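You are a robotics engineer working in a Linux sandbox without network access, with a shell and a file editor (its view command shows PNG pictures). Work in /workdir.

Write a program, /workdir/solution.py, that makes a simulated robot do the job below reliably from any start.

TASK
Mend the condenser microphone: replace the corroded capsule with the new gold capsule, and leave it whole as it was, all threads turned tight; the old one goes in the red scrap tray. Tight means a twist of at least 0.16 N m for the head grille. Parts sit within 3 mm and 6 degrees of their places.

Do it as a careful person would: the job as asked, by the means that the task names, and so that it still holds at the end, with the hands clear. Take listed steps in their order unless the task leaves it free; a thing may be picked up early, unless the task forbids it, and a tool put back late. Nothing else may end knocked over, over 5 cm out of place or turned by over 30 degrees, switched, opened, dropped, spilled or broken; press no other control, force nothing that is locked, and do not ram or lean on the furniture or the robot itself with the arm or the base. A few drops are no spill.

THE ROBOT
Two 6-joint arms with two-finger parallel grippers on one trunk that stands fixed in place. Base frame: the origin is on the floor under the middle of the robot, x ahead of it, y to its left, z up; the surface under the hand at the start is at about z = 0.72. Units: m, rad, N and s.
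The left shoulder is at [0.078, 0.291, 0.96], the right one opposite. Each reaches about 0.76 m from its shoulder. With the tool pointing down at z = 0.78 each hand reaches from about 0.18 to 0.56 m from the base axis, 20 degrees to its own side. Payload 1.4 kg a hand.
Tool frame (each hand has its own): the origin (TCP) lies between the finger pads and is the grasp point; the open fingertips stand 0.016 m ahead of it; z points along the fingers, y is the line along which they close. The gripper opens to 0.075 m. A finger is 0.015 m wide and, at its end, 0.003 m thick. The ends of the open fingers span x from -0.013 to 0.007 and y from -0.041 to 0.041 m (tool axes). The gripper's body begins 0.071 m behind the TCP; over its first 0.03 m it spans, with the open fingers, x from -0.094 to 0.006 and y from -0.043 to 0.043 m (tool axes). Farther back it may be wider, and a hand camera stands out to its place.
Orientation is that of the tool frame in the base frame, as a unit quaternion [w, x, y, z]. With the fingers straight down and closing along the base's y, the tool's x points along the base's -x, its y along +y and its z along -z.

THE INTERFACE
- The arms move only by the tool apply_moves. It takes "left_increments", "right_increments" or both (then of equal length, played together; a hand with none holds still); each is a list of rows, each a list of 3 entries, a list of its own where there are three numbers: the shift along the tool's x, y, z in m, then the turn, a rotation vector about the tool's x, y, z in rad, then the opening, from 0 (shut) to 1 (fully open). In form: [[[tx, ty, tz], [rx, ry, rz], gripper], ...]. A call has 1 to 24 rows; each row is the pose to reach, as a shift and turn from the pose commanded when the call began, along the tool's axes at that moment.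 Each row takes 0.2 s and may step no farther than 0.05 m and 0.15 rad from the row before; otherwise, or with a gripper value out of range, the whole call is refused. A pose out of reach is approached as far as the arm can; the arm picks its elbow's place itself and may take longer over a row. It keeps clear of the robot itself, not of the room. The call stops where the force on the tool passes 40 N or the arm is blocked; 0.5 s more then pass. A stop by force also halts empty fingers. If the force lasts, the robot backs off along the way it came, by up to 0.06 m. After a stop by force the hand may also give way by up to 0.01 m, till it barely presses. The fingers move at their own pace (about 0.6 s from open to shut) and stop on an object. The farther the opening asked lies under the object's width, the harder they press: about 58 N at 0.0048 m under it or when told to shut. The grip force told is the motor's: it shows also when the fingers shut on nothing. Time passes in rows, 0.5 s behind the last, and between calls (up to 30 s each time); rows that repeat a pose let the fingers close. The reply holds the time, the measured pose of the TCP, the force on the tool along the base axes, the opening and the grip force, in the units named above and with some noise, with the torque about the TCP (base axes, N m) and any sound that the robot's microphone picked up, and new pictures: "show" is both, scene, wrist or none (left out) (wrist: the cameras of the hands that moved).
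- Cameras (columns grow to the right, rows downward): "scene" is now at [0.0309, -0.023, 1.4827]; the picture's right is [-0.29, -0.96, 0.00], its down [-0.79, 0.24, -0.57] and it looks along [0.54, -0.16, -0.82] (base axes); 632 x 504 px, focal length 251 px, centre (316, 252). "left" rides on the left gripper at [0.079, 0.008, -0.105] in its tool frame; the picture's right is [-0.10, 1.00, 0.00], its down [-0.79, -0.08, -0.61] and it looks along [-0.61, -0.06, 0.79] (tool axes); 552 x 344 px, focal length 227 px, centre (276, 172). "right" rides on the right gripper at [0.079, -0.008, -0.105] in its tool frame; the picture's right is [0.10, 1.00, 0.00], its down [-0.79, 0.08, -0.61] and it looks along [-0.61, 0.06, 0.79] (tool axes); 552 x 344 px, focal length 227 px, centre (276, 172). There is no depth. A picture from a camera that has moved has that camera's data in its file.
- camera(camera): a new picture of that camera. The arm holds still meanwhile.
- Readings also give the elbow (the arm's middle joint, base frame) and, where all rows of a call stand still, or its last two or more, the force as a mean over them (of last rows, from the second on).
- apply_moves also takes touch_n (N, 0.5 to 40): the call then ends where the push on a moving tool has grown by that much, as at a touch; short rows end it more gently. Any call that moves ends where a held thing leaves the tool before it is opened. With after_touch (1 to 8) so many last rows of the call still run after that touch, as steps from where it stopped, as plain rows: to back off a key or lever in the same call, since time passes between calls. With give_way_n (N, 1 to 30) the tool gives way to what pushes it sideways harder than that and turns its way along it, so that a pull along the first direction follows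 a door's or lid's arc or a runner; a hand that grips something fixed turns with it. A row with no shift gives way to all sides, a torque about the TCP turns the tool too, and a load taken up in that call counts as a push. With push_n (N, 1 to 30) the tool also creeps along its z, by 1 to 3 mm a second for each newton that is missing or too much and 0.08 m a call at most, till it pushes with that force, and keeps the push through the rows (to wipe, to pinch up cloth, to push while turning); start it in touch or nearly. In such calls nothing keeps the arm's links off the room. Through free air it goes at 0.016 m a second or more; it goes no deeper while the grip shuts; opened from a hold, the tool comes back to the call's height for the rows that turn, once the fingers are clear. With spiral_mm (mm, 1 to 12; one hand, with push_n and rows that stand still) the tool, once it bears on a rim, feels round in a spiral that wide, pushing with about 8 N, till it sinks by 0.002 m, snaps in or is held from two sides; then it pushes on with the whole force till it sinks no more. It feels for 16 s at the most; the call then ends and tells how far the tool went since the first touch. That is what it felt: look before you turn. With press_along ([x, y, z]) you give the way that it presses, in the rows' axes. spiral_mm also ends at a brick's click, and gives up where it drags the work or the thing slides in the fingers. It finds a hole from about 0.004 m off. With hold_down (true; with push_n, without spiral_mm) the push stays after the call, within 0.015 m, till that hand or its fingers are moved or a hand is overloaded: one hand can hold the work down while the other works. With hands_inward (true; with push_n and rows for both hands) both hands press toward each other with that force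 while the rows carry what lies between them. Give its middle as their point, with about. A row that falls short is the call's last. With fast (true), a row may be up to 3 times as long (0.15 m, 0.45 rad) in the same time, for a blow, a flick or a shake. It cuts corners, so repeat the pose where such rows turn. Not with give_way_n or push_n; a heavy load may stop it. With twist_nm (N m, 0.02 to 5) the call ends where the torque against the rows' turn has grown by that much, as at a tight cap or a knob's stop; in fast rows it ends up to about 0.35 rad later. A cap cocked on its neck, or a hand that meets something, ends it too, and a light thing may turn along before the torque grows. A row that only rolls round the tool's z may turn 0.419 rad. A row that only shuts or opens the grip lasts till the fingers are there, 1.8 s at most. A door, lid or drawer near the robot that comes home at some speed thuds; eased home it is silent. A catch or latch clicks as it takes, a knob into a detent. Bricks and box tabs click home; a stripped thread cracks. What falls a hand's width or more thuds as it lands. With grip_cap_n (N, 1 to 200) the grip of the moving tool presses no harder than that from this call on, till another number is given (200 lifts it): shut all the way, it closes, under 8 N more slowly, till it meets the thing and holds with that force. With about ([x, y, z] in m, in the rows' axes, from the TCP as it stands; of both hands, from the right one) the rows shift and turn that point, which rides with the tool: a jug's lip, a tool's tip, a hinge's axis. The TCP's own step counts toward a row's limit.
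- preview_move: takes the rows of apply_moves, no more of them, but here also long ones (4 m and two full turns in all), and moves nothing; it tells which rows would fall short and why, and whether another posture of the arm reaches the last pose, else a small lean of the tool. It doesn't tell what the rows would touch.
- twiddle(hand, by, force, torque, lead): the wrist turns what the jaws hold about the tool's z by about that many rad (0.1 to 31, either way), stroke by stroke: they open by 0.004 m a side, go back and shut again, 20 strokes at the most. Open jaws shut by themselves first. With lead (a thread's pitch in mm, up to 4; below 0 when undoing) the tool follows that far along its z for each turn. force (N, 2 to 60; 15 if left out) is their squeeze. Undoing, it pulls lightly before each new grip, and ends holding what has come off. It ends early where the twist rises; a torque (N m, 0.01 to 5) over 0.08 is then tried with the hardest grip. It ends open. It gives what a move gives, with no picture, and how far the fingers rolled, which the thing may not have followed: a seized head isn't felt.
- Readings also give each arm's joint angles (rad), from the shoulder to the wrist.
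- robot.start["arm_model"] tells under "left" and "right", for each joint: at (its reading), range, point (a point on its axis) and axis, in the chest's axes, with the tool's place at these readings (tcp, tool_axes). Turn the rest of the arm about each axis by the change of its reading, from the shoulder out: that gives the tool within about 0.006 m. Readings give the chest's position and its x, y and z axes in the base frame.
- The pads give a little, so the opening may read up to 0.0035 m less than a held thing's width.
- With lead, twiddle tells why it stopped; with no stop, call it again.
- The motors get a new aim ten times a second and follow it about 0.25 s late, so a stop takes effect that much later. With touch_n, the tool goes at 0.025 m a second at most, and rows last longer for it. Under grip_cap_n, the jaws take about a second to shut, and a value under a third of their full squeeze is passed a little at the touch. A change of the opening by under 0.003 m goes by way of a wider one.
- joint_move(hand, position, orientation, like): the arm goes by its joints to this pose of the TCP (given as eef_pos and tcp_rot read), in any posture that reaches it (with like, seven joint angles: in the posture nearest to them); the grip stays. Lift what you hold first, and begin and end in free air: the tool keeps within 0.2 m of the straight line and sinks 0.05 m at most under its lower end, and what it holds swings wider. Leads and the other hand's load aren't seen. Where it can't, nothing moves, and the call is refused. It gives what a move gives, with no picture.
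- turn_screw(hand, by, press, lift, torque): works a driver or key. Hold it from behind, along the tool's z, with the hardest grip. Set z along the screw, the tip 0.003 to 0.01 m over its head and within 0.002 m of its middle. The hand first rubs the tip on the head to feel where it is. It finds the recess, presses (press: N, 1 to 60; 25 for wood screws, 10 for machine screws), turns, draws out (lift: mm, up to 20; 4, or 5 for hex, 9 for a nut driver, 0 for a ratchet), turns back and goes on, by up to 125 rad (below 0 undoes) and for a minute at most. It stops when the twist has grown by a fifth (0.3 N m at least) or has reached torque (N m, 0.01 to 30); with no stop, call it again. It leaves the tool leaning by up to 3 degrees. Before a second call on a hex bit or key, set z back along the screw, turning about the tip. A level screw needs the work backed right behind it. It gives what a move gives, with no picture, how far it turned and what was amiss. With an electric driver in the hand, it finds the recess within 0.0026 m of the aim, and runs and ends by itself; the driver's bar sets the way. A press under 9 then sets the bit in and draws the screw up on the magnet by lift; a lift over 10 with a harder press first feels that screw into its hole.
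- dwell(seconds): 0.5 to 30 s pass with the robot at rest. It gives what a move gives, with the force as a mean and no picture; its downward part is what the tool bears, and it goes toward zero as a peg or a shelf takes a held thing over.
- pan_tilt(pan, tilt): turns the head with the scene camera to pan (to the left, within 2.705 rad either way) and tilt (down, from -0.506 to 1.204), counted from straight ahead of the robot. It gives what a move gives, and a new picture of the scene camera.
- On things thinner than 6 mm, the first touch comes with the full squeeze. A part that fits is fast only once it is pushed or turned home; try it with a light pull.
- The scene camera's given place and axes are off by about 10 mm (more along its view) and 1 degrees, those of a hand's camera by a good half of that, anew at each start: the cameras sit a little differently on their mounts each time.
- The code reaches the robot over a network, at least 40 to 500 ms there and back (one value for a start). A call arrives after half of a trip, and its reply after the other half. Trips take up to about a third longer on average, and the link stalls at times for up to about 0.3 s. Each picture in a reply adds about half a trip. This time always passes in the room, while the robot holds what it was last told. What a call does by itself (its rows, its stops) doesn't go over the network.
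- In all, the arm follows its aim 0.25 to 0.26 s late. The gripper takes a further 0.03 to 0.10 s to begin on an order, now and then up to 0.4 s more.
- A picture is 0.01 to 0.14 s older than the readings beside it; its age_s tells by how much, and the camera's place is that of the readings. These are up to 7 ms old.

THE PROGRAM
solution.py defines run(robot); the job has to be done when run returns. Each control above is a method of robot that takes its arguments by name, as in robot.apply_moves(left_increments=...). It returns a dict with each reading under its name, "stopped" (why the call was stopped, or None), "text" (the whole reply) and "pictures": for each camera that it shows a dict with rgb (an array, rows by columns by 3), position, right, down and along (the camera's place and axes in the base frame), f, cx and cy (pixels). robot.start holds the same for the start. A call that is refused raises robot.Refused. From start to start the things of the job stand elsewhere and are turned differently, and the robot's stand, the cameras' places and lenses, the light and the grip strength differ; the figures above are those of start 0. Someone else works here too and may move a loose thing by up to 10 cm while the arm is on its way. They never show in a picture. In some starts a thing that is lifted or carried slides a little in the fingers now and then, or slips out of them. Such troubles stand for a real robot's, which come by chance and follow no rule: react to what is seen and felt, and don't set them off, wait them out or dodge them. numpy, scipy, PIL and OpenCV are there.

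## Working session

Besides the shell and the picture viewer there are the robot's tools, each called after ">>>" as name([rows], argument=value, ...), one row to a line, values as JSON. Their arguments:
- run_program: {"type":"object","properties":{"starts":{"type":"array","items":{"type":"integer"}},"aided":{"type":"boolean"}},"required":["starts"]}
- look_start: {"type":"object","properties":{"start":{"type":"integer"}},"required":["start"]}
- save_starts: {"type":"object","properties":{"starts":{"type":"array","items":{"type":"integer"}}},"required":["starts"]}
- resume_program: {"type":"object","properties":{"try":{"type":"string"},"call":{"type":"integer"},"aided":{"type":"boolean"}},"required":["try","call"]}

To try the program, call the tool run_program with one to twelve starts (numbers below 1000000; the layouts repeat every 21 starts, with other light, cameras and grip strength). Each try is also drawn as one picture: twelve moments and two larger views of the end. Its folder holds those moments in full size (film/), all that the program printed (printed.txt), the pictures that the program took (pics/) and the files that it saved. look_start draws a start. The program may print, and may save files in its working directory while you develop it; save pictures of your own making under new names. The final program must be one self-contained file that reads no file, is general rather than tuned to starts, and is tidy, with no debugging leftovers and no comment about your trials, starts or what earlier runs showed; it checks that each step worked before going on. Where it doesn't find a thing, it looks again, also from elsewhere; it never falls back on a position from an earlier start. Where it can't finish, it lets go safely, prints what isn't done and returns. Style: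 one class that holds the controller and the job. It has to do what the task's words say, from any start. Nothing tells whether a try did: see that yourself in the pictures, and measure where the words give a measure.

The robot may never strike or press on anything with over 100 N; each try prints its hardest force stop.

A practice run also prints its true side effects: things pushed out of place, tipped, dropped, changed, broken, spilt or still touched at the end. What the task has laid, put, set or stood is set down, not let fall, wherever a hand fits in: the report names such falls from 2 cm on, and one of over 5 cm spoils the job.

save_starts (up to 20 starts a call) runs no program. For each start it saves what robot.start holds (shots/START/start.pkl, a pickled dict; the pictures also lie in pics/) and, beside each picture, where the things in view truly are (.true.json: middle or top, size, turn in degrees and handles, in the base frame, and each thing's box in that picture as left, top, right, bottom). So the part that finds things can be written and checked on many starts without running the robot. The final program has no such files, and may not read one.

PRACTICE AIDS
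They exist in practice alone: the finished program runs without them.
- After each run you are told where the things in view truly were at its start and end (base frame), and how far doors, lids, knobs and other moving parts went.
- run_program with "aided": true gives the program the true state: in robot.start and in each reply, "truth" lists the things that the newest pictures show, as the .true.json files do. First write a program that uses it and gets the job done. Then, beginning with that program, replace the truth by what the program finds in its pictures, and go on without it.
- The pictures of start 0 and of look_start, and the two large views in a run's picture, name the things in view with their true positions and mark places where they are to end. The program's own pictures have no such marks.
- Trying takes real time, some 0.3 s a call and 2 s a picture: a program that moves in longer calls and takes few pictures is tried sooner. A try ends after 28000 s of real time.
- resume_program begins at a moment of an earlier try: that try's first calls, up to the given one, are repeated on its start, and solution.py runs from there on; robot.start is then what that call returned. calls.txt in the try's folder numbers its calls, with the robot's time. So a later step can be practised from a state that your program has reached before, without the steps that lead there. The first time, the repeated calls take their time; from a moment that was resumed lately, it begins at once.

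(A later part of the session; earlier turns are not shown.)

```bash
cd /workdir && cat sol/30_calib.py sol/40_fit.py
```

```text
    # ------------------------------------------------------------------ self-calibration

    def view_of(self, camera, reply):
        """A picture with the best known place of its camera."""
        picture = reply["pictures"][camera]
        view = Record(camera=camera, rgb=np.asarray(picture["rgb"]), f=picture["f"],
                      centre=np.array([picture["cx"], picture["cy"]], float),
                      q=self.joints(self.arms[camera], reply), width=reply[camera + "_width"], load=[])
        self.place_view(view)
        return view

    def place_view(self, view):
        arm = self.arms[view.camera]
        view.tool_p, view.tool_R = self.pose(arm, view.q)
        view.p, view.R = view.tool_p + view.tool_R @ arm.camera_at, view.tool_R @ arm.camera_axes

    @staticmethod
    def project(view, points):
        local = (points - view.p) @ view.R
        return view.centre + view.f * local[..., :2] / np.maximum(local[..., 2:], 1e-3)

    @staticmethod
    def local_rays(view, pixels):
        flat = (np.asarray(pixels, float) - view.centre) / view.f
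        return unit(np.concatenate([flat, np.ones_like(flat[..., :1])], -1))

    def find_fingertips(self, arm, views):
        """The tips of the open fingers in the hand's pictures, and a mask of the gripper."""
        light = np.percentile([view.rgb.mean(2) for view in views], 80, axis=0).astype(np.float32)
        mounted = Record(p=arm.camera_at, R=arm.camera_axes, f=views[0].f, centre=views[0].centre)
        tips, levels = [], []
        for u, v in self.project(mounted, FINGERTIP * [[1, -1, 1], [1, 1, 1]]).astype(int):
            patch = cv2.resize(light[v - 35:v + 45, u - 45:u + 45], None, fx=4, fy=4, interpolation=cv2.INTER_LINEAR)
            levels.append((np.percentile(patch, 3) + np.percentile(patch, 70)) / 2)
            labels, _ = ndimage.label(patch < levels[-1])
            finger = np.bincount(labels[-1], minlength=2)[1:].argmax() + 1
            rows, columns = np.nonzero(labels == finger)
            if len(rows) == 0:
                raise self.Trouble(f"the {arm.side} camera does not show its fingers")
            end = rows < rows.min() + 8
            tips.append([u - 45 + (columns[end].mean() + 0.5) / 4, v - 35 + rows.min() / 4])
        gripper = cv2.dilate((light < np.mean(levels)).astype(np.uint8), np.ones((9, 9), np.uint8))
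        return np.array(tips), gripper

    def match_views(self, views, gripper):
        """Pairs of rays that meet the same spot of the room from two views."""
        sift = cv2.SIFT_create(1500, contrastThreshold=0.015)
        rays, marks = [], []
        for view in views:
            keys, mark = sift.detectAndCompute(cv2.cvtColor(view.rgb, cv2.COLOR_RGB2GRAY), 1 - gripper)
            mark = np.zeros((0, 128), np.float32) if mark is None else mark
            rays.append(self.local_rays(view, np.array([key.pt for key in keys]).reshape(-1, 2) + 0.25))
            marks.append(np.sqrt(mark / mark.sum(1, keepdims=True)))
        matches = []
        for a in range(len(views)):
            for b in range(a):
                if min(len(rays[a]), len(rays[b])) < 20:
                    continue
                likeness = marks[a] @ marks[b].T
                best = likeness.argmax(1)
                second, first = np.sqrt(np.maximum(2 - 2 * np.partition(likeness, -2, 1)[:, -2:], 0)).T
                keep = (likeness.argmax(0)[best] == np.arange(len(best))) & (first < 0.75 * second)
                ra, rb = rays[a][keep], rays[b][best[keep]]
                normal = unit(cross(views[b].p - views[a].p, ra @ views[a].R.T))
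                keep = np.abs((normal * (rb @ views[b].R.T)).sum(1)) < 0.15
                ra, rb = ra[keep], rb[keep]
                if len(ra) < 15:
                    continue
                _, agree = cv2.findEssentialMat(ra[:, :2] / ra[:, 2:], rb[:, :2] / rb[:, 2:], np.eye(3),
                                                cv2.RANSAC, 0.999, 1.0 / views[a].f)
                if agree is not None and agree.sum() >= 12:
                    keep = np.flatnonzero(agree)
                    keep = keep[::1 + len(keep) // 120]
                    matches.append((a, b, ra[keep], rb[keep]))
        return matches

    def fit_calibration(self, arm, views):
        """Joint offsets and camera mount that make the views agree; returns the agreeing share."""
        tips, gripper = self.find_fingertips(arm, views)
        matches = self.match_views(views, gripper)
        if len(matches) < len(views):
            return 0.0
        f = views[0].f
        spread = np.r_[0.002, 0.012, 0.012, 0.04, 0.04, 0.04, [0.005] * 3, [0.008] * 3,
                       np.tile([0.0008, 0.0012, 0.0012, 0.002, 0.002, 0.002], len(views))]

        def mount(x):
            return arm.camera_at + x[6:9], turn(x[9:12]) @ arm.camera_axes

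        def misses(x):
            at, axes = mount(x)
            cameras = []
            for view, slack in zip(views, x[12:].reshape(-1, 6)):
                p, R = self.chain(arm, view.q + x[:6] + slack)[:2]
                cameras.append((p + R @ at, R @ axes))
            out = []
            for a, b, ra, rb in matches:
                base = cameras[b][0] - cameras[a][0]
                ra, rb = ra @ cameras[a][1].T, rb @ cameras[b][1].T
                na, nb = cross(base, ra), cross(base, rb)
                out.append(f * (na * rb).sum(1) / np.sqrt((na ** 2).sum(1) + (nb ** 2).sum(1) + 1e-6))
            return np.concatenate(out)

        def residuals(z, scale):
            x = np.r_[z, np.zeros(len(spread) - len(z))] * spread
            at, axes = mount(x)
            mounted = Record(p=at, R=axes, f=f, centre=views[0].centre)
            tip_miss = self.project(mounted, FINGERTIP * [[1, -1, 1], [1, 1, 1]]) - tips
            miss = misses(x) / scale
            return np.r_[np.sign(miss) * np.sqrt(np.log1p(miss ** 2)) * 0.6, tip_miss.ravel() / 0.3, z]

        z = np.zeros(12)
        for scale in (6.0, 1.5):
            z = least_squares(residuals, z, args=(scale,), max_nfev=15).x
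        z = least_squares(residuals, np.r_[z, np.zeros(len(spread) - 12)], args=(0.4,), max_nfev=10).x
        x = z * spread
        agreeing = np.mean(np.abs(misses(x)) < 0.7)
        if agreeing > 0.75:
            arm.offsets, (arm.camera_at, arm.camera_axes) = x[:6], mount(x)
            arm.calibrated = True
            for view in views:
                self.place_view(view)
            arm.landmarks = np.vstack([self.triangulate(views[a], views[b], ra, rb) for a, b, ra, rb in matches])
        return agreeing

    @staticmethod
    def triangulate(first, second, first_rays, second_rays):
        """The spots where well separated pairs of rays meet."""
        a, b, base = first_rays @ first.R.T, second_rays @ second.R.T, second.p - first.p
        normal = cross(a, b)
        size = np.linalg.norm(normal, axis=1) + 1e-9
        depth = (cross(base, b) * normal).sum(1) / size ** 2
        return (first.p + depth[:, None] * a)[(size > 0.15) & (depth > 0.05) & (np.abs(normal @ base) < 0.003 * size)]

    def table_colour(self, views):
        spots = lattice(np.arange(0.28, 0.56, 0.01), np.arange(-0.4, 0.45, 0.01), [TABLE])
        colours = np.vstack([self.sample(view.rgb, pixels)[(pixels[:, 1] < 0.85 * view.centre[1]) & np.all(
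            (pixels > 2) & (pixels < 2 * view.centre - 2), axis=1)] for view in views for pixels in [self.project(view, spots)]])
        return np.maximum(np.median(colours, axis=0), 5)

    def survey_joints(self, arm, x, y, z, yaw, lean):
        sign = 1 if arm.side == "left" else -1
        return self.solve(arm, np.array([x, sign * y, z]), tool_axes(sign * yaw, lean))

    def calibrate(self, arm):
        """Look round from above the table and learn where the hand and its camera truly are."""
        views = []
        for rise in (0.0, 0.03):
            for x, y, z, yaw, lean in SURVEY:
                q = self.survey_joints(arm, x, y, z + rise, yaw, lean)
                if q is not None:
                    views.append(self.view_of(arm.side, self.travel(arm, q, hold=3, grip=1.0, show="wrist")))
            if self.fit_calibration(arm, views) > 0.75:
                arm.white = self.table_colour(views)
                return [self.develop(view) for view in views]
        raise self.Trouble(f"the {arm.side} hand could not be calibrated")

    # ------------------------------------------------------------------ fitting shapes to pictures

    @staticmethod
    def make_shape(frustums):
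        surfaces, first, last, *ends = zip(*frustums)
        start, end = (np.array([UP * spot if np.isscalar(spot) else spot for spot in spots]) for spots in ends)
        length, axes = np.linalg.norm(end - start, axis=1), unit(end - start)
        skin = []
        for a, b, axis, near, far in zip(start, end, axes, first, last):
            across = unit(cross(axis, np.array([1.0, 0, 0])))
            for share in np.linspace(0, 1, 2 + int(np.linalg.norm(b - a) / 0.012)):
                radius = near + (far - near) * share
                skin += [a + (b - a) * share + turn(axis * angle) @ across * radius
                         for angle in np.linspace(0, 2 * np.pi, 8 if radius < 0.012 else 20, endpoint=False)]
        return Record(start=start, axis=axes, length=length, radius=np.array(first), skin=np.array(skin),
                      round=np.all(axes[:, 2] > 0.99),
                      slope=(np.array(last) - first) / length,
                      tone=np.array([TONES[name.split("/")[part]] for part in (0, -1, -1) for name in surfaces]))

    def make_thing(self, name, frustums, stain, rests, heart=0.0, on="lost", **handling):
        """heart is the height over its origin at which the thing shows its stain best."""
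        return Record(name=name, shape=self.make_shape(frustums), stain=stain, rests=rests, heart=heart,
                      p=None, R=np.eye(3), on=on, home=False, **handling)

    def develop(self, view):
        """Add to a view its colours relative to the table's, their gradients, and where the hand hides it."""
        height, width = view.rgb.shape[:2]

        def distance_from(*solids):
            mask = np.ones((height, width), np.uint8)
            for corners in solids:
                pixels = self.project(view, view.tool_p + corners @ view.tool_R.T) - 0.5
                cv2.fillConvexPoly(mask, cv2.convexHull(np.round(pixels).astype(np.int32)), 0)
            return cv2.distanceTransform(mask, cv2.DIST_L2, 3) - cv2.distanceTransform(1 - mask, cv2.DIST_L2, 3)

        finger = FINGER + [0, view.width / 2, 0]
        view.off_palm = distance_from(PALM)
        view.off_hand = distance_from(PALM, finger, finger * [1, -1, 1])
        view.colour = cv2.GaussianBlur((view.rgb / self.arms[view.camera].white).astype(np.float32), (0, 0), 0.6)
        tones = view.colour @ np.float32([[1 / 3, 1], [1 / 3, 0], [1 / 3, -1]])
        view.slopes = np.dstack([cv2.Scharr(tones, -1, 1, 0, scale=1 / 32), cv2.Scharr(tones, -1, 0, 1, scale=1 / 32)])
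        view.soft_slopes = 1.5 * cv2.GaussianBlur(view.slopes, (0, 0), 1.3)
        return view

    @staticmethod
    def sample(image, pixels):
        """The image's values at these places; 0 outside it."""
        flat = np.clip(pixels.reshape(-1, 2) - 0.5, -9, 9999).astype(np.float32)
        grid = np.pad(flat, ((0, 1024 - len(flat) % 1024), (0, 0))).reshape(-1, 1024, 2)
        values = cv2.remap(image, grid, None, cv2.INTER_LINEAR).reshape(-1, *image.shape[2:])
        return values[:len(flat)].reshape(pixels.shape[:-1] + image.shape[2:])

    @staticmethod
    def cast(things, eye, rays):
        """Distance and tone of the first surface that each ray meets (inf and the table's if none)."""
        depths, tones = [np.full((len(rays), 1), 9.0)], [[TONES["table"]]]
        for thing in things:
            shape = thing.shape
            origin, way = (eye - thing.p) @ thing.R - shape.start, rays @ thing.R
            level, climb = (origin * shape.axis).sum(1), way @ shape.axis.T + 1e-9
            radius, flare = shape.radius + shape.slope * level, shape.slope * climb
            a = 1 - climb ** 2 - flare ** 2 + 1e-9
            b = way @ origin.T - level * climb - radius * flare
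            c = (origin ** 2).sum(1) - level ** 2 - radius ** 2
            t = np.array([(-b - np.sqrt(np.maximum(b * b - a * c, 0))) / a, -level / climb, (shape.length - level) / climb])
            inside = (t > 0) & (np.abs(level + t * climb - shape.length / 2) < shape.length / 2 + 1e-6)
            depths.extend(np.where(inside & ((a * t + 2 * b) * t + c < 1e-9), t, np.inf))
            tones.append(shape.tone)
        depths = np.hstack(depths)
        return depths.min(1), np.vstack(tones)[depths.argmin(1)]

    def outline(self, view, thing, others, spacing=2.0):
        """The visible edges of a thing: points in its own frame, their normals and the contrast across them."""
        shape, eye = thing.shape, (view.p - thing.p) @ thing.R
        points, tangents = [], []
        for start, axis, length, radius, slope in zip(shape.start, shape.axis, shape.length, shape.radius, shape.slope):
            level = (eye - start) @ axis
            toward = eye - start - level * axis + 1e-7
            u, v = unit(toward), unit(cross(axis, toward))
            pitch = spacing * np.linalg.norm(eye - start) / view.f
            for s in (0, length):
                count = 6 + int(2 * np.pi * (radius + slope * s) / pitch)
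                angle = np.arange(count)[:, None] * 2 * np.pi / count
                points.append(start + s * axis + (radius + slope * s) * (np.cos(angle) * u + np.sin(angle) * v))
                tangents.append(np.cos(angle) * v - np.sin(angle) * u)
            cosine = (radius + slope * level) / np.linalg.norm(toward)
            for side in (-1, 1) if abs(cosine) < 1 else ():
                out = cosine * u + side * np.sqrt(1 - cosine ** 2) * v
                s = np.arange(pitch / 2, length, pitch)[:, None]
                points.append(start + s * axis + (radius + slope * s) * out)
                tangents.append(np.tile(axis + slope * out, (len(s), 1)))
        points, tangents = np.vstack(points), np.vstack(tangents)
        spots = thing.p + points @ thing.R.T
        pixels = self.project(view, spots)
        along = unit(self.project(view, spots + 1e-4 * tangents @ thing.R.T) - pixels)
        normals = along[:, ::-1] * [1, -1]
        probes = np.vstack([pixels - 0.6 * normals, pixels, pixels + 0.6 * normals])
        depth, tone = self.cast([thing, *others, *view.load], view.p, self.local_rays(view, probes) @ view.R.T)
        depth, tone = depth.reshape(3, -1), tone.reshape(3, -1, 3)
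        off_hand = self.sample(view.off_hand, pixels)
        in_tool = (spots - view.tool_p) @ view.tool_R
        before_finger = (off_hand < -3) & (np.abs(in_tool[:, 1]) < view.width / 2) & (in_tool[:, 2] < 0.04)
        tone[(depth > 8) & before_finger] = TONES["black"]
        contrast, either_way = (tone[2] - tone[0])[:, :2], tone[2, :, 2] != tone[0, :, 2]
        contrast[either_way] = 0.3, 0
        contrast[:, 0] *= np.where(np.abs(contrast[:, 1]) > 0.3, 0.3, 1)
        size = np.linalg.norm(contrast, axis=1)
        before_finger &= np.abs(contrast[:, 1]) > 0.3
        keep = ((depth[1] > np.linalg.norm(spots - view.p, axis=1) - 0.0015) & (size > 0.25)
                & ((off_hand > 2.5) | before_finger) & (self.sample(view.off_palm, pixels) > 2.5))
        probe = (normals[:, :, None] * unit(contrast)[:, None, :]).reshape(-1, 4)
        return Record(points=points[keep], normals=normals[keep], probe=probe[keep], either_way=either_way[keep],
                      weight=np.minimum(size[keep] / 0.6, 1))

    def find_edges(self, view, edges, pixels, reach):
        """How far along its normal the picture's edge lies from each point, and how clear it is (0 to 1)."""
        offsets = np.arange(-reach - 0.5, reach + 0.6, 0.5)
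        normals = edges.normals[:, None, None]
        grid = pixels[:, None, None] + offsets[:, None, None] * normals + np.arange(-2, 3)[:, None] * normals[..., ::-1] * [1, -1]
        slope = (self.sample(view.soft_slopes if reach > 3 else view.slopes, grid).mean(2) * edges.probe[:, None]).sum(2)
        slope = np.where(edges.either_way[:, None], np.abs(slope), slope)
        middle = slope[:, 1:-1]
        peaks = np.where((middle >= slope[:, :-2]) & (middle > slope[:, 2:]), middle, 0)
        best = (peaks * np.exp(-(offsets[1:-1] / reach) ** 2)).argmax(1)
        rows = np.arange(len(best))
        left, top, right = (slope[rows, best + k] for k in range(3))
        shift = np.clip((right - left) / np.maximum(2 * top - left - right, 1e-6) / 4, -0.25, 0.25)
        return offsets[best + 1] + shift, np.clip((peaks[rows, best] - 0.02) / 0.04, 0, 1)

    def fit(self, thing, views, slack, others=(), axes=np.eye(3)):
        """A copy of the thing moved onto its edges in the views; slack is the doubt in its place and turn."""
        thing = Record(**vars(thing))
        p0, R0, frame = thing.p, thing.R, np.kron(np.eye(2), axes)
        for reach in (5, 3, 2, 2):
            found = []
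            for view in views:
                edges = self.outline(view, thing, others)
                if len(edges.points):
                    pixels = self.project(view, thing.p + edges.points @ thing.R.T)
                    offset, clarity = self.find_edges(view, edges, pixels, reach)
                    found.append((view, edges, (pixels * edges.normals).sum(1) + offset, clarity))
            thing.support, thing.seen = 0.0, sum(edges.weight.sum() for _, edges, _, _ in found)
            for _ in range(4 if found else 0):
                normal = frame @ np.diag(np.power(slack, -2.0)) @ frame.T
                pull = normal @ np.r_[p0 - thing.p, rotvec_of(R0 @ thing.R.T)]
                thing.support = 0.0
                for view, edges, target, clarity in found:
                    arms = edges.points @ thing.R.T
                    local = (thing.p + arms - view.p) @ view.R
                    flat = (local[:, :2] / local[:, 2:] * edges.normals).sum(1)
                    miss = target - edges.normals @ view.centre - view.f * flat
                    by_shift = view.f / local[:, 2:] * np.c_[edges.normals, -flat] @ view.R.T
                    J = np.c_[by_shift, cross(arms, by_shift)]
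                    weight = edges.weight * clarity / (1 + (miss / (0.35 * reach)) ** 2) ** 2
                    normal, pull = normal + J.T @ (J * weight[:, None]), pull + J.T @ (weight * miss)
                    thing.support += (edges.weight * clarity)[np.abs(miss) < 1.2].sum() / (thing.seen + 5)
                step = np.linalg.solve(normal, pull)
                thing.p, thing.R = thing.p + step[:3], turn(step[3:]) @ thing.R
            if thing.shape.round:
                thing.R = turn(cross(R0[:, 2], thing.R[:, 2])) @ R0
        return thing

    def slide(self, thing, views, shifts, others=()):
        """The shift that lays the thing's edges best on the views', and a score for it."""
        scores, total = np.zeros(len(shifts)), 5.0
        for view in views:
            edges = self.outline(view, thing, others, spacing=3.0)
            pixels = self.project(view, (thing.p + edges.points @ thing.R.T) + shifts[:, None])
            slope = (self.sample(view.soft_slopes, pixels) * edges.probe).sum(2)
            slope = np.where(edges.either_way, np.abs(slope), slope)
            scores += np.clip(slope / 0.1, -0.5, 1) * (self.sample(view.off_hand, pixels) > 2) @ edges.weight
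            total += edges.weight.sum()
        return shifts[scores.argmax()], scores.max() / total
```

```bash
cd /workdir && cat sol/50_find.py
```

```text
    # ------------------------------------------------------------------ finding things

    def others(self, *these):
        return [thing for thing in self.things
                if thing.p is not None and thing.on not in ("hand", "lost") and all(thing is not one for one in these)]

    def riders(self, thing):
        return [other for other in self.others() if thing is self.mic and other.on in ("mic", "thread")]

    @staticmethod
    def stain(name, colour):
        """How well colours (relative to the table's) fit the name, from 0 to 1."""
        r, g, b = np.moveaxis(colour, -1, 0)
        yellow, red, light = (r - b) / (r + b + 0.2), (r - g) / (r + g + 0.2), (r + g + b) / 3
        if name == "gold":
            return ramp(yellow, 0.27, 0.42) * ramp(red, 0.28, 0.2)
        if name == "red":
            return ramp(red, 0.18, 0.28)
        if name == "dark":
            return ramp(light, 0.7, 0.5) * ramp(np.abs(yellow), 0.25, 0.15) * ramp(red, 0.2, 0.1)
        return ramp(light, 0.45, 0.6) * ramp(np.abs(yellow), 0.14, 0.08)

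    def stain_map(self, name, views, height, others):
        """The stain on the level plane at this height over the table, and how many views show each cell."""
        total, count = np.zeros(GRID.shape[:2]), np.zeros(GRID.shape[:2])
        for view in views:
            clear = (view.off_hand > 3).astype(np.uint8)
            for thing in others + view.load:
                skin = thing.p + thing.shape.skin @ thing.R.T
                if ((skin - view.p) @ view.R[:, 2]).min() > 0.02:
                    cv2.fillConvexPoly(clear, cv2.convexHull(self.project(view, skin).astype(np.int32)), 0)
            pixels = self.project(view, GRID + UP * (self.level + height))
            seen = self.sample(cv2.erode(clear, np.ones((5, 5), np.uint8)), pixels) > 0
            total += seen * self.stain(name, self.sample(view.colour, pixels))
            count += seen
        return total / np.maximum(count, 1), count

    def shows(self, view, spot, margin=8):
        pixel = self.project(view, spot)
        inside = np.all((pixel > margin) & (pixel < 2 * view.centre - margin))
        return inside and self.sample(view.off_hand, pixel[None])[0] > margin / 2

    def snap_to(self, guess, views, others, reach):
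        """Slide a guess over the table onto its edges; returns the score."""
        step = max(1.6 * min(np.linalg.norm(view.p - guess.p) / view.f for view in views), reach / 14)
        marks = np.arange(-reach, reach + step, step)
        shift, score = self.slide(guess, views, lattice(marks, marks, [0.0]), others)
        guess.p = guess.p + shift
        return score

    def search(self, thing, views, near=None, enough=0.5):
        """The best match of a loose thing on the table, in any way that it can rest; None if it is not there."""
        others, guesses = self.others(thing, *self.riders(thing)), []
        shape = self.make_shape(WHOLE) if thing is self.mic and self.grille.on == "thread" else thing.shape
        wanted = self.table if near is None else np.linalg.norm(GRID - near * [1, 1, 0], axis=2) < 0.16
        for height, tilt, headings in thing.rests:
            share, count = self.stain_map(thing.stain, views, height + thing.heart, others)
            size = np.median(np.linalg.norm(shape.skin[:, :2], axis=1)) / CELL / 2
            score = ndimage.gaussian_filter(share * count / (count + 0.15 * len(views)), size) * wanted
            peaks = np.argwhere((score == ndimage.maximum_filter(score, 9)) & (score > max(0.15, 0.5 * score.max())))
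            for peak in sorted(map(tuple, peaks), key=lambda peak: -score[peak])[:4]:
                spot = GRID[peak] + UP * (self.level + height)
                close = sorted((view for view in views if self.shows(view, spot)),
                               key=lambda view: np.linalg.norm(view.p - spot))[:5]
                for yaw in np.arange(headings if close else 0) * np.pi / 8:
                    guess = Record(shape=shape, p=spot, R=turn(UP * yaw) @ turn(tilt), views=close)
                    guess.score = self.snap_to(guess, close, others, 4 * size * CELL)
                    guesses.append(guess)
        guesses.sort(key=lambda guess: -guess.score)
        fits = [self.fit(guess, guess.views, [0.01, 0.01, 0.001, 0.01, 0.01, 0.3], others) for guess in guesses[:6]]
        for fit in fits:
            pixels = [self.project(view, fit.p + UP * thing.heart + lattice(*[[-0.002, 0.002]] * 3)) for view in fit.views]
            stain = max(self.stain(thing.stain, self.sample(view.colour, spots)).max() for view, spots in zip(fit.views, pixels))
            fit.score = fit.support * (0.5 + 0.5 * stain)
        best = max(fits, key=lambda fit: fit.score, default=None)
        return best if best and best.score > enough else None

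    def sight_mic(self, views, near=None):
        """The microphone as a freshly calibrated hand sees it, the table's height being in doubt; or None."""
        level, fits = self.level, []
        for rise in (0.0, -0.008, 0.008, -0.016, 0.016, -0.024, 0.024):
            self.level = level + rise
            guess = self.search(self.mic, views, near, enough=0.35)
            if guess:
                fits.append(self.fit(guess, guess.views, [0.01] * 3 + [0.005] * 3, self.others(self.mic, *self.riders(self.mic))))
                if fits[-1].support > 0.65:
                    break
        self.level = level
        return max(fits, key=lambda fit: fit.support, default=None)

    def search_tray(self, views):
        """Update the tray's place from as much of it as the views show; False if that is too little."""
        shares, counts = np.stack([self.stain_map("red", views, height, self.others()) for height in (0.004, TRAY[2])], 1)
        evidence = ((2 * np.where(counts > 0, shares, 1).min(0) - 1) * (counts[1] > 0)).astype(np.float32)
        marks, best = np.arange(-24, 25) * CELL, Record(score=0.25)
        drift = 0 if self.tray.p is None else 0.3 * np.linalg.norm(GRID - self.tray.p * [1, 1, 0], axis=2)
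        for yaw in np.arange(24) * np.pi / 24:
            local = np.abs(lattice(marks, marks, [0.0]) @ turn(UP * yaw))
            inside = np.all(local < TRAY / 2, axis=1).reshape(len(marks), -1).astype(np.float32)
            score = cv2.GaussianBlur(cv2.filter2D(evidence, -1, inside / inside.sum()), (0, 0), 1.5) - drift
            if score.max() > best.score:
                best = Record(score=score.max(), p=GRID.reshape(-1, 3)[score.argmax()] + UP * self.level, R=turn(UP * yaw))
        if best.score > 0.25:
            self.tray.p, self.tray.R = best.p, best.R
        return best.score > 0.25

    def read_badge(self, view):
        """The heading of the microphone's front badge, if this view shows the whole of it."""
        angles = bearing(view.p - self.mic.p) + np.radians(np.arange(-70, 71))
        outward = np.c_[np.cos(angles), np.sin(angles), 0 * angles]
        heights = np.array([0.049, 0.057, 0.0585, 0.069, 0.0705, 0.078])
        pixels = self.project(view, self.mic.p + (0.026 * outward[:, None] + heights[:, None] * UP) @ self.mic.R.T)
        light = self.sample(view.colour[..., 0], pixels)
        shade = light[:, 1:-1].mean(1) / (light[:, [0, -1]].mean(1) + 0.02)
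        steps = np.gradient(ndimage.gaussian_filter1d(shade, 2))
        first = (steps[58:] - steps[:-58]).argmax()
        if self.sample(view.off_hand, pixels[first:first + 59]).min() < 3 or shade[first + 5:first + 54].mean() > 0.7:
            return None
        return angles[first + 29] if min(steps[first + 58], -steps[first]) > 0.015 else None

    def note_facing(self, views):
        angles = [angle for angle in map(self.read_badge, views) if angle is not None]
        if angles:
            self.facing = bearing(np.median([heading(angle) for angle in angles], axis=0))

    def map_table(self, arm, views):
        """Note the table's extent and all that stands on it besides the things of the job."""
        share, count = self.stain_map("plain", views, 0.005, self.others())
        labels, _ = ndimage.label((share > 0.6) & (count > 0))
        plain = labels == np.bincount(labels.ravel())[1:].argmax() + 1
        extent = np.zeros(plain.shape, np.uint8)
        cv2.fillConvexPoly(extent, cv2.convexHull(np.argwhere(plain)[:, ::-1].astype(np.int32)), 1)
        self.table = extent > 0
        low = GRID[ndimage.binary_erosion(self.table, iterations=2) & (share < 0.35) & (count > 1)] + UP * (self.level + 0.018)
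        tall = arm.landmarks[np.all((arm.landmarks > (0.3, -0.5, self.level + 0.03)) & (arm.landmarks < (0.9, 0.6, 1.05)), axis=1)]
        tall = np.unique(np.round(tall / 0.01), axis=0) * 0.01
        tall = tall[cKDTree(tall).query(tall, 5)[0][:, -1] < 0.03] if len(tall) > 5 else tall
        tall = tall[np.linalg.norm((tall - self.mic.p)[:, :2], axis=1) > 0.06]
        margins = lattice([-0.015], [-0.04, 0, 0.04], [-0.03, 0.02])
        self.clutter = np.vstack([low, (tall[:, None] + margins).reshape(-1, 3)])
        for thing, radius in ((self.mic, 0.066), (self.gold, 0.026), (self.tray, 0.11)):
            if thing.p is not None:
                self.clutter = self.clutter[np.linalg.norm((self.clutter - thing.p)[:, :2], axis=1) > radius]

    # ------------------------------------------------------------------ keeping track

    def look(self, arm):
        view = self.develop(self.view_of(arm.side, self.play(arm, [arm.command], show="wrist")))
        if arm.load:
            self.gauge_hold(arm, view)
        return view

    @staticmethod
    def held(arm, p, R):
        """The hand's load with the tool at this pose."""
        return Record(shape=arm.load.shape, p=p + R @ arm.hold.p, R=R @ arm.hold.R)

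    def gauge_hold(self, arm, view):
        """Measure how the load lies in the fingers: as it was grasped, unless it has plainly slid."""
        marks, others, arm.hold = np.arange(-0.012, 0.0125, 0.001), self.others(), arm.grasped
        grasped, across = self.held(arm, view.tool_p, view.tool_R), view.tool_R[:, 1]
        ahead = unit(cross(across, grasped.R[:, 2]))
        axes = np.c_[ahead, across, cross(ahead, across)]
        shifts, slack = lattice(marks, [0.0], marks) @ view.tool_R.T, [0.004, 0.0007, 0.004, *arm.load.play]
        fits = [self.fit(grasped, [view], slack, others, axes)]
        for pitch in (0.0, -0.07, 0.07, -0.15, 0.15, -0.3, 0.3):
            guess = Record(shape=grasped.shape, p=grasped.p, R=turn(across * pitch) @ grasped.R)
            guess.p = guess.p + self.slide(guess, [view], shifts, others)[0]
            fits.append(self.fit(guess, [view], np.multiply(slack, [1, 1, 1, 1, 2, 1]), others, axes))
        best = max(fits, key=lambda fit: fit.support + 0.08 * (fit is fits[0]))
        if best.support > FAIR_FIT:
            arm.hold = Record(p=(best.p - view.tool_p) @ view.tool_R, R=view.tool_R.T @ best.R)
            arm.grasped = arm.grasped if best is fits[0] else arm.hold
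        arm.hold.support = best.support
        view.load = [self.held(arm, view.tool_p, view.tool_R)]

    def put(self, thing, fit, on="table"):
        """Note a thing's new pose; what sits on it goes along."""
        for rider in self.riders(thing):
            rider.p = rider.p + (fit.p - thing.p) + (fit.R - thing.R) @ UP * rider.seat
        thing.p, thing.R, thing.on = fit.p, fit.R, on

    @staticmethod
    def yaw_slack(thing, view):
        """A standing disc shows its turn from above, but hardly from in front."""
        return 0.006 + 0.3 * ramp(unit(view.p - thing.p)[2], 0.4, 0.65)

    def track(self, thing, view):
        """Refit a thing that should be on the table at its known place; False if it is not."""
        guess, others = Record(**vars(thing)), self.others(thing)
        guess.R, tilt = (np.eye(3), 0.018) if thing is self.mic else (guess.R, 0.008)
        slack = [0.005, 0.005, 0.003, tilt, tilt, self.yaw_slack(thing, view)]
        fits = [self.fit(guess, [view], slack, others)]
        self.snap_to(guess, [view], others, 0.012)
        best = max(fits + [self.fit(guess, [view], slack, others)], key=lambda fit: fit.support)
        if best.support < FAIR_FIT:
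            return False
        self.put(thing, best)
        if thing is self.mic:
            self.note_facing([view])
        return True

    def track_rider(self, thing, view, enough=FAIR_FIT):
        """Refit a thing that should sit on the microphone; False if it does not."""
        seats, spin = [(UP * thing.seat, turn(UP * bearing(thing.R[:, 0])))], 0.3
        if thing.on == "thread":
            seats.insert(0, (UP * GRILLE_SEAT, np.eye(3)))
        elif thing is self.grille:
            seats += [(UP * thing.seat + 0.009 * heading(yaw), turn(0.2 * cross(UP, heading(yaw)))) for yaw in np.arange(8) * np.pi / 4]
        elif thing.on == "mic" and self.yaw_slack(thing, view) < 0.1:
            spin = self.yaw_slack(thing, view)
        else:
            seats += [(UP * thing.seat, turn(UP * yaw)) for yaw in np.arange(8) * np.pi / 8]
        fits = [self.fit(Record(shape=thing.shape, p=self.mic.p + self.mic.R @ p, R=self.mic.R @ R), [view],
                         [0.0005 + p[0] ** 2 * 30, 0.0005 + p[1] ** 2 * 30, 0.003, 0.02, 0.02, spin], self.others(thing)) for p, R in seats]
        best = max(fits, key=lambda fit: fit.support + 0.03 * (fit is fits[0]))
        if best.support > enough:
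            self.put(thing, best, thing.on if thing.on == "thread" else "mic")
        return best.support > enough

    def confirm(self, arm, thing):
        """Look at a thing and refit it; a setback if it is no longer where it was."""
        view = self.look(arm)
        base = self.mic if thing.on in ("mic", "thread") else thing
        if not self.track(base, view):
            fit = self.search(base, [view], near=base.p)
            if fit and fit.score > 0.65:
                self.put(base, fit)
            else:
                base.on = "lost"
            raise self.Setback(f"the {base.name} is not where it was")
        if thing.on == "mic" and not self.track_rider(thing, view):
            thing.on = "lost"
            raise self.Setback(f"the {thing.name} is not on the microphone")
        return view

    def lookouts(self):
        """Look over the table from more and more places, with a loaded hand or else with both in turn."""
        for arm in [self.carrier()] if self.carrier() else self.arms.values():
            self.take_over(arm)
            views = []
            for batch in LOOKOUTS:
                for q in (self.survey_joints(arm, *place) for place in batch):
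                    if q is not None:
                        self.go(arm, q, FULL_OPEN)
                        views.append(self.look(arm))
                yield views

    def lies_in_tray(self, views):
        share, count = self.stain_map("dark", views, 0.012, self.others(self.old))
        inside = np.all(np.abs((GRID - self.tray.p) @ self.tray.R)[..., :2] < TRAY[:2] / 2 - 0.012, axis=2)
        return (share * (count > 0))[inside].sum() * CELL ** 2 > 2e-4

    def find_tray(self):
        if not any(self.search_tray(views) for views in self.lookouts()):
            raise self.Trouble("the scrap tray cannot be found")

    def find(self, thing):
        """Look for a thing whose place is no longer known."""
        for views in self.lookouts():
            if thing is self.old and self.search_tray(views) and self.lies_in_tray(views):
                thing.on, thing.p, thing.home = "tray", None, True
                return
            fits = [self.search(thing, views, near) for near in (thing.p, None)]
            fit = max(filter(None, fits), key=lambda fit: fit.score, default=None)
            if fit and fit.score > (0.6 if len(views) < 8 else 0.5):
                self.put(thing, fit)
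                return self.note_facing(views if thing is self.mic else [])
            if thing is not self.mic and any(self.track(self.mic, view) and self.track_rider(thing, view, 0.65) for view in views):
                return
        raise self.Setback(f"the {thing.name} cannot be found")
```

```bash
cd /workdir && cat sol/60_plan.py
```

```text
    # ------------------------------------------------------------------ planning

    def hand_points(self, arm, q, opening):
        """Spheres (middles and radii) that cover the hand, its camera and the forearm."""
        p, R, _, places = self.chain(arm, q + arm.offsets)
        finger = FINGER_WIRES + [0, opening / 2, 0]
        hand = np.vstack([finger, finger * [1, -1, 1], PALM_WIRES, np.linspace((0.02, 0, -0.12), arm.camera_at, 3)])
        links = np.vstack([places[3:], np.linspace(places[2], places[3], 5)])
        radii = np.r_[np.zeros(2 * len(finger)), np.full(len(PALM_WIRES), 0.006), 0.02, 0.02, 0.028, np.full(8, 0.045)]
        return np.vstack([p + hand @ R.T, links]) + arm.shift, radii

    def obstacles(self, arm, ignored=None):
        clouds = [self.clutter] + [thing.p + thing.shape.skin @ thing.R.T for thing in self.things
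                                   if thing.p is not None and thing.on != "hand" and thing is not ignored]
        if self.facing is not None:
            clouds.append(self.mic.p + KNOB @ turn(UP * self.facing).T)
        if self.tray.p is not None:
            corners = np.array([(1, 1, 2), (1, -1, 2), (-1, -1, 2), (-1, 1, 2), (1, 1, 2)]) * TRAY / 2
            clouds += [self.tray.p + np.linspace(a, b, 20) @ self.tray.R.T for a, b in zip(corners, corners[1:])]
        clouds += [self.hand_points(other, self.park_joints(other), FULL_OPEN)[0] for other in self.arms.values() if other is not arm]
        return cKDTree(np.vstack(clouds))

    def clearance(self, arm, q, opening, obstacles, loaded=False):
        """The least gaps of the hand (and its load) to the obstacles and to the table."""
        points, radii = self.hand_points(arm, q, opening)
        if loaded:
            load = self.held(arm, *self.pose(arm, q))
            points = np.vstack([points, load.p + load.shape.skin @ load.R.T])
            radii = np.r_[radii, np.zeros(len(load.shape.skin))]
        stand = np.max([points[:, 0] - 0.18, np.abs(points[:, 1]) - 0.45, points[:, 2] - 0.875], axis=0)
        gaps = np.minimum(obstacles.query(points, distance_upper_bound=0.08)[0], stand) - radii
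        return min(gaps.min(), 0.035), (points[:, 2] - radii).min() - self.level

    def go(self, arm, goal, opening=None):
        """Travel to these joint readings by a route that keeps clear of everything."""
        obstacles, loaded = self.obstacles(arm), arm.load is not None
        width = arm.load.width if loaded else FULL_OPEN

        def room(q):
            return min(self.clearance(arm, q, width, obstacles, loaded))

        if room(self.joints(arm)) < 0.01:
            self.lift(arm, 0.07)
        start = self.joints(arm)
        hub = self.survey_joints(arm, *SURVEY[0])
        routes = [[goal]] + [[start - SHOULDER * a, goal - SHOULDER * b, goal] for a, b in
                             ((0, 0.12), (0.12, 0), (0.12, 0.12), (0.25, 0.25), (0.4, 0.4))]
        routes += [[start - SHOULDER * a, hub, goal - SHOULDER * a, goal] for a in (0, 0.15, 0.3)]
        enough, best = min(0.028, room(start) - 0.003, room(goal) - 0.003), (-1.0, None)
        for route in routes:
            gap = min(room(q) for a, b in zip([start] + route, route)
                      for q in np.linspace(a, b, 2 + int(np.abs(b - a).max() / 0.06)))
            best = max(best, (gap, route), key=lambda pair: pair[0])
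            if gap > enough:
                break
        if best[0] < min(enough, 0.005):
            raise self.Trouble(f"no free way for the {arm.side} arm")
        grip = None if loaded or opening is None else opening / FULL_OPEN
        self.travel(arm, np.array(best[1]) + arm.droop, 0.028 if loaded else 0.035, grip=grip)

    def park_joints(self, arm):
        return self.survey_joints(arm, *SURVEY[-1])

    def carrier(self):
        return next((arm for arm in self.arms.values() if arm.load), None)

    def take_over(self, arm):
        """Make this the working arm: the other one parks, and this one is calibrated if need be."""
        for other in self.arms.values():
            if other is not arm and np.abs(other.command - self.park_joints(other)).max() > 0.1:
                self.go(other, self.park_joints(other))
        if not arm.calibrated:
            fit = self.sight_mic(self.calibrate(arm), near=self.mic.p)
            arm.shift = np.clip(self.mic.p - fit.p, -0.06, 0.06) if fit else arm.shift

    @staticmethod
    def tool_pose(p, R, hold):
        """The tool's pose that puts a thing, held like this, at p and R."""
        return p - R @ hold.R.T @ hold.p, R @ hold.R.T

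    def awkwardness(self, arm, p, R):
        """A quick measure of how far a tool pose is from the arm's easy postures."""
        out = unit((p - arm.points[0]) * [1, 1, 0])
        side = cross(UP, out)
        lean, swing = np.arctan2(R[:, 2] @ out, -R[2, 2]), np.arcsin(np.clip(R[:, 2] @ side, -1, 1))
        roll = np.arctan2(R[:, 0] @ side, R[:, 1] @ side)
        wrist = np.linalg.norm(p + R @ [-0.044, 0, -0.166] - arm.points[0] - 0.04 * UP)
        camera = (p + R @ arm.camera_at)[2] - self.level
        if abs(roll) > 2.15 or not -1.1 < lean < 1.7 or wrist > 0.62 or camera < 0.03:
            return np.inf
        return 0.2 * roll ** 2 + swing ** 2 + 0.6 * (lean - 0.35) ** 2

    def stance(self, arm, p, R, opening, obstacles):
        """The joint readings for a tool pose and the risk of working there; None if it cannot be taken."""
        q = self.solve(arm, p, R, margin=0.08)
        if q is None:
            return None
        gap, height = self.clearance(arm, q, opening, obstacles)
        if gap < 0.004 or height < 0.001:
            return None
        margin = np.minimum(q - arm.limits[:, 0], arm.limits[:, 1] - q).min()
        risk = 2 * ramp(gap, 0.02, 0.004) + 0.5 * ramp(height, 0.008, 0.001) + ramp(margin, 0.25, 0.08) + 2.5 * ramp(q[2], 0.8, 0.3)
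        return Record(q=q, cost=risk + self.awkwardness(arm, p, R))

    def holds(self, thing):
        """The ways to hold a thing across its round outside: its pose in the tool's axes, and a cost."""
        if thing is self.grille:
            ways = [(spin, 0.0, lean, (-0.008, 0, depth), 30 * (depth + 0.008))
                    for spin in np.arange(16) * np.pi / 8 for lean in np.arange(-0.7, 2.8, 0.2) for depth in (-0.008, 0.004)]
            ways += [(spin, 0.0, 0.0, ROLL_AXIS, 0.3) for spin in np.arange(16) * np.pi / 8]
        else:
            ways = [(spin, tip, lean, (-0.002, 0, depth), 1.2 * abs(tip) + 150 * (depth - 0.004))
                    for spin in (np.pi / 2, -np.pi / 2) for tip in np.arange(-0.6, 0.7, 0.2)
                    for lean in np.arange(-0.4, 1.9, 0.15) for depth in (0.004, 0.011)]
        return [Record(p=np.array(spot), R=(turn([0, tip, 0]) @ tool_axes(spin, lean)).T,
                       cost=cost + 0.5 * abs(lean - 0.35) + 1.5 * ramp(lean, 0.6, 1.4) + self.doubt * self.random.random())
                for spin, tip, lean, spot, cost in ways]

    def best_goal(self, arm, thing, hold, goals, obstacles, limit=np.inf):
        """The cheapest of the poses offered by goals() at which the thing can be let go from this hold."""
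        options, best = [], None
        for cost, p, R in goals(arm, thing, hold):
            tool = self.tool_pose(p, R, hold)
            options.append((cost + self.awkwardness(arm, *tool), cost, tool, p, R))
        for estimate, cost, tool, p, R in sorted(options, key=lambda option: option[0]):
            if estimate >= limit:
                break
            stance = self.stance(arm, *tool, min(thing.opening, thing.width + 0.016), obstacles)
            if stance and stance.cost + cost < limit:
                limit = stance.cost + cost
                best = Record(q=stance.q, p=p, R=R, cost=limit)
        return best

    def plan(self, arm, thing, goals, pose=None):
        """The best hold by which the arm can take the thing (from this pose, if given) to a goal, or None."""
        pose, obstacles = pose or thing, self.obstacles(arm, thing)
        options = [(hold.cost + self.awkwardness(arm, *self.tool_pose(pose.p, pose.R, hold)), hold) for hold in self.holds(thing)]
        best, limit = None, 12.0
        for estimate, hold in sorted(options, key=lambda option: option[0]):
            if estimate >= limit:
                break
            stance = self.stance(arm, *self.tool_pose(pose.p, pose.R, hold), thing.opening, obstacles)
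            goal = stance and self.best_goal(arm, thing, hold, goals, obstacles, limit - stance.cost - hold.cost)
            if goal and all(self.clearance(arm, q, thing.opening, obstacles)[0] > 0.003
                            for q in self.way_out(arm, stance.q, 0.06, spacing=0.03)):
                limit = goal.cost + stance.cost + hold.cost
                best = Record(arm=arm, hold=hold, cost=limit)
        return best

    @staticmethod
    def range_to(arm, p):
        return np.linalg.norm((p - arm.points[0])[..., :2], axis=-1)

    def free_spots(self, thing, arms, count):
        """Bare places of the table, each with a cost, that these arms reach and that leave room round the other things."""
        spots = GRID[::5, ::5][ndimage.binary_erosion(self.table, iterations=15)[::5, ::5]] + UP * self.level
        points = self.obstacles(self.left, thing).data
        room = cKDTree(points[points[:, 2] < self.level + 0.1, :2]).query(spots[:, :2])[0]
        middle = 0.4, np.mean([arm.points[0, 1] for arm in arms]) / 2
        cost = 4 * np.linalg.norm(spots[:, :2] - middle, axis=1) + 2 * ramp(room, 0.11, 0.05) + 2 * ramp(spots[:, 0], 0.37, 0.27)
        cost += 4 * ramp(np.max([self.range_to(arm, spots) for arm in arms], axis=0), 0.42, 0.55)
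        if self.gold.on == "table" and thing is not self.gold:
            cost += 2 * ramp(np.linalg.norm((spots - self.gold.p)[:, :2], axis=1), 0.22, 0.08)
        cost[room < 0.05], chosen = np.inf, []
        while len(chosen) < count and np.isfinite(cost.min()):
            chosen.append((cost.min(), spots[cost.argmin()]))
            cost[np.linalg.norm(spots - chosen[-1][1], axis=1) < 0.06] = np.inf
        return chosen

    def rest_poses(self, thing, arms, count):
        return [(cost + 2 * kind, spot + UP * height, turn(UP * yaw) @ turn(tilt))
                for cost, spot in self.free_spots(thing, arms, count)
                for kind, (height, tilt, _) in enumerate(thing.rests[:2]) for yaw in np.arange(16) * np.pi / 8]

    def plan_halfway(self, thing, goals):
        """A first move onto a bare place of the table, from which the way on to a goal is open."""
        def by_range(p):
            return sorted(self.arms.values(), key=lambda arm: self.range_to(arm, p))

        second, best = by_range(self.tray.p)[0] if thing is self.old else self.left, None
        for first in by_range(thing.p):
            for pose in sorted(self.rest_poses(thing, [first, second], 3)[::2], key=lambda pose: pose[0]):
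                def there(*_, pose=pose):
                    return [pose]
                if best and best.cost < pose[0] + 2:
                    break
                plan = self.plan(first, thing, there)
                onward = plan and self.plan(second, thing, goals, Record(p=pose[1], R=pose[2]))
                if onward and (not best or plan.cost + onward.cost < best.cost):
                    best = Record(plan=plan, goals=there, cost=plan.cost + onward.cost)
            if best:
                return best.plan, best.goals
        raise self.Trouble(f"no way to bring the {thing.name} to its place")

    def aside(self, arm, thing, _):
        return self.rest_poses(thing, [arm], 8)

    def in_tray(self, arm, thing, hold):
        """Poses that lay a capsule down in the tray, the more tipped over the better."""
        out, poses = unit((self.tray.p - arm.points[0]) * [1, 1, 0]), []
        for nearer, swing, lean in lattice([0.0, 0.012, 0.024], [0.0, -0.7, 0.7], [-0.2, 0.0, 0.25, 0.5, 0.7]):
            R = tool_axes(bearing(out) + swing, lean) @ hold.R
            spot = self.tray.p - nearer * out + UP * (0.004 - (thing.shape.skin @ R[2]).min())
            poses.append((2500 * nearer ** 2 + 0.4 * ramp(R[2, 2], 0.6, 0.9) + 3 * ramp(R[2, 2], 0.9, 0.97), spot, R))
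        return poses

    def in_socket(self, _, thing, hold):
        """The capsule seated with either face to the front; failing that at any turn, to be taken anew from there."""
        hidden = 3 * ramp(hold.R[0, 2], 0.0, 0.3)
        return [(hidden + 4 * (step % 8 > 0), self.mic.p + self.mic.R[:, 2] * thing.seat,
                 self.mic.R @ turn(UP * (self.facing + (step + 4) * np.pi / 8))) for step in range(0, 16, 8 if thing.on == "mic" else 1)]

    def on_boss(self, arm, thing, hold):
        """The grille on the start of its thread, if it is held so that the wrist's roll turns it."""
        if arm is not self.left or np.any(np.abs(hold.p - ROLL_AXIS) > (0.004, 0.004, 0.007)) or hold.R[2, 2] > -0.9985:
            return []
        return [(0.0, self.mic.p + self.mic.R[:, 2] * thing.seat, self.mic.R @ turn(UP * yaw)) for yaw in np.arange(32) * np.pi / 16]
```

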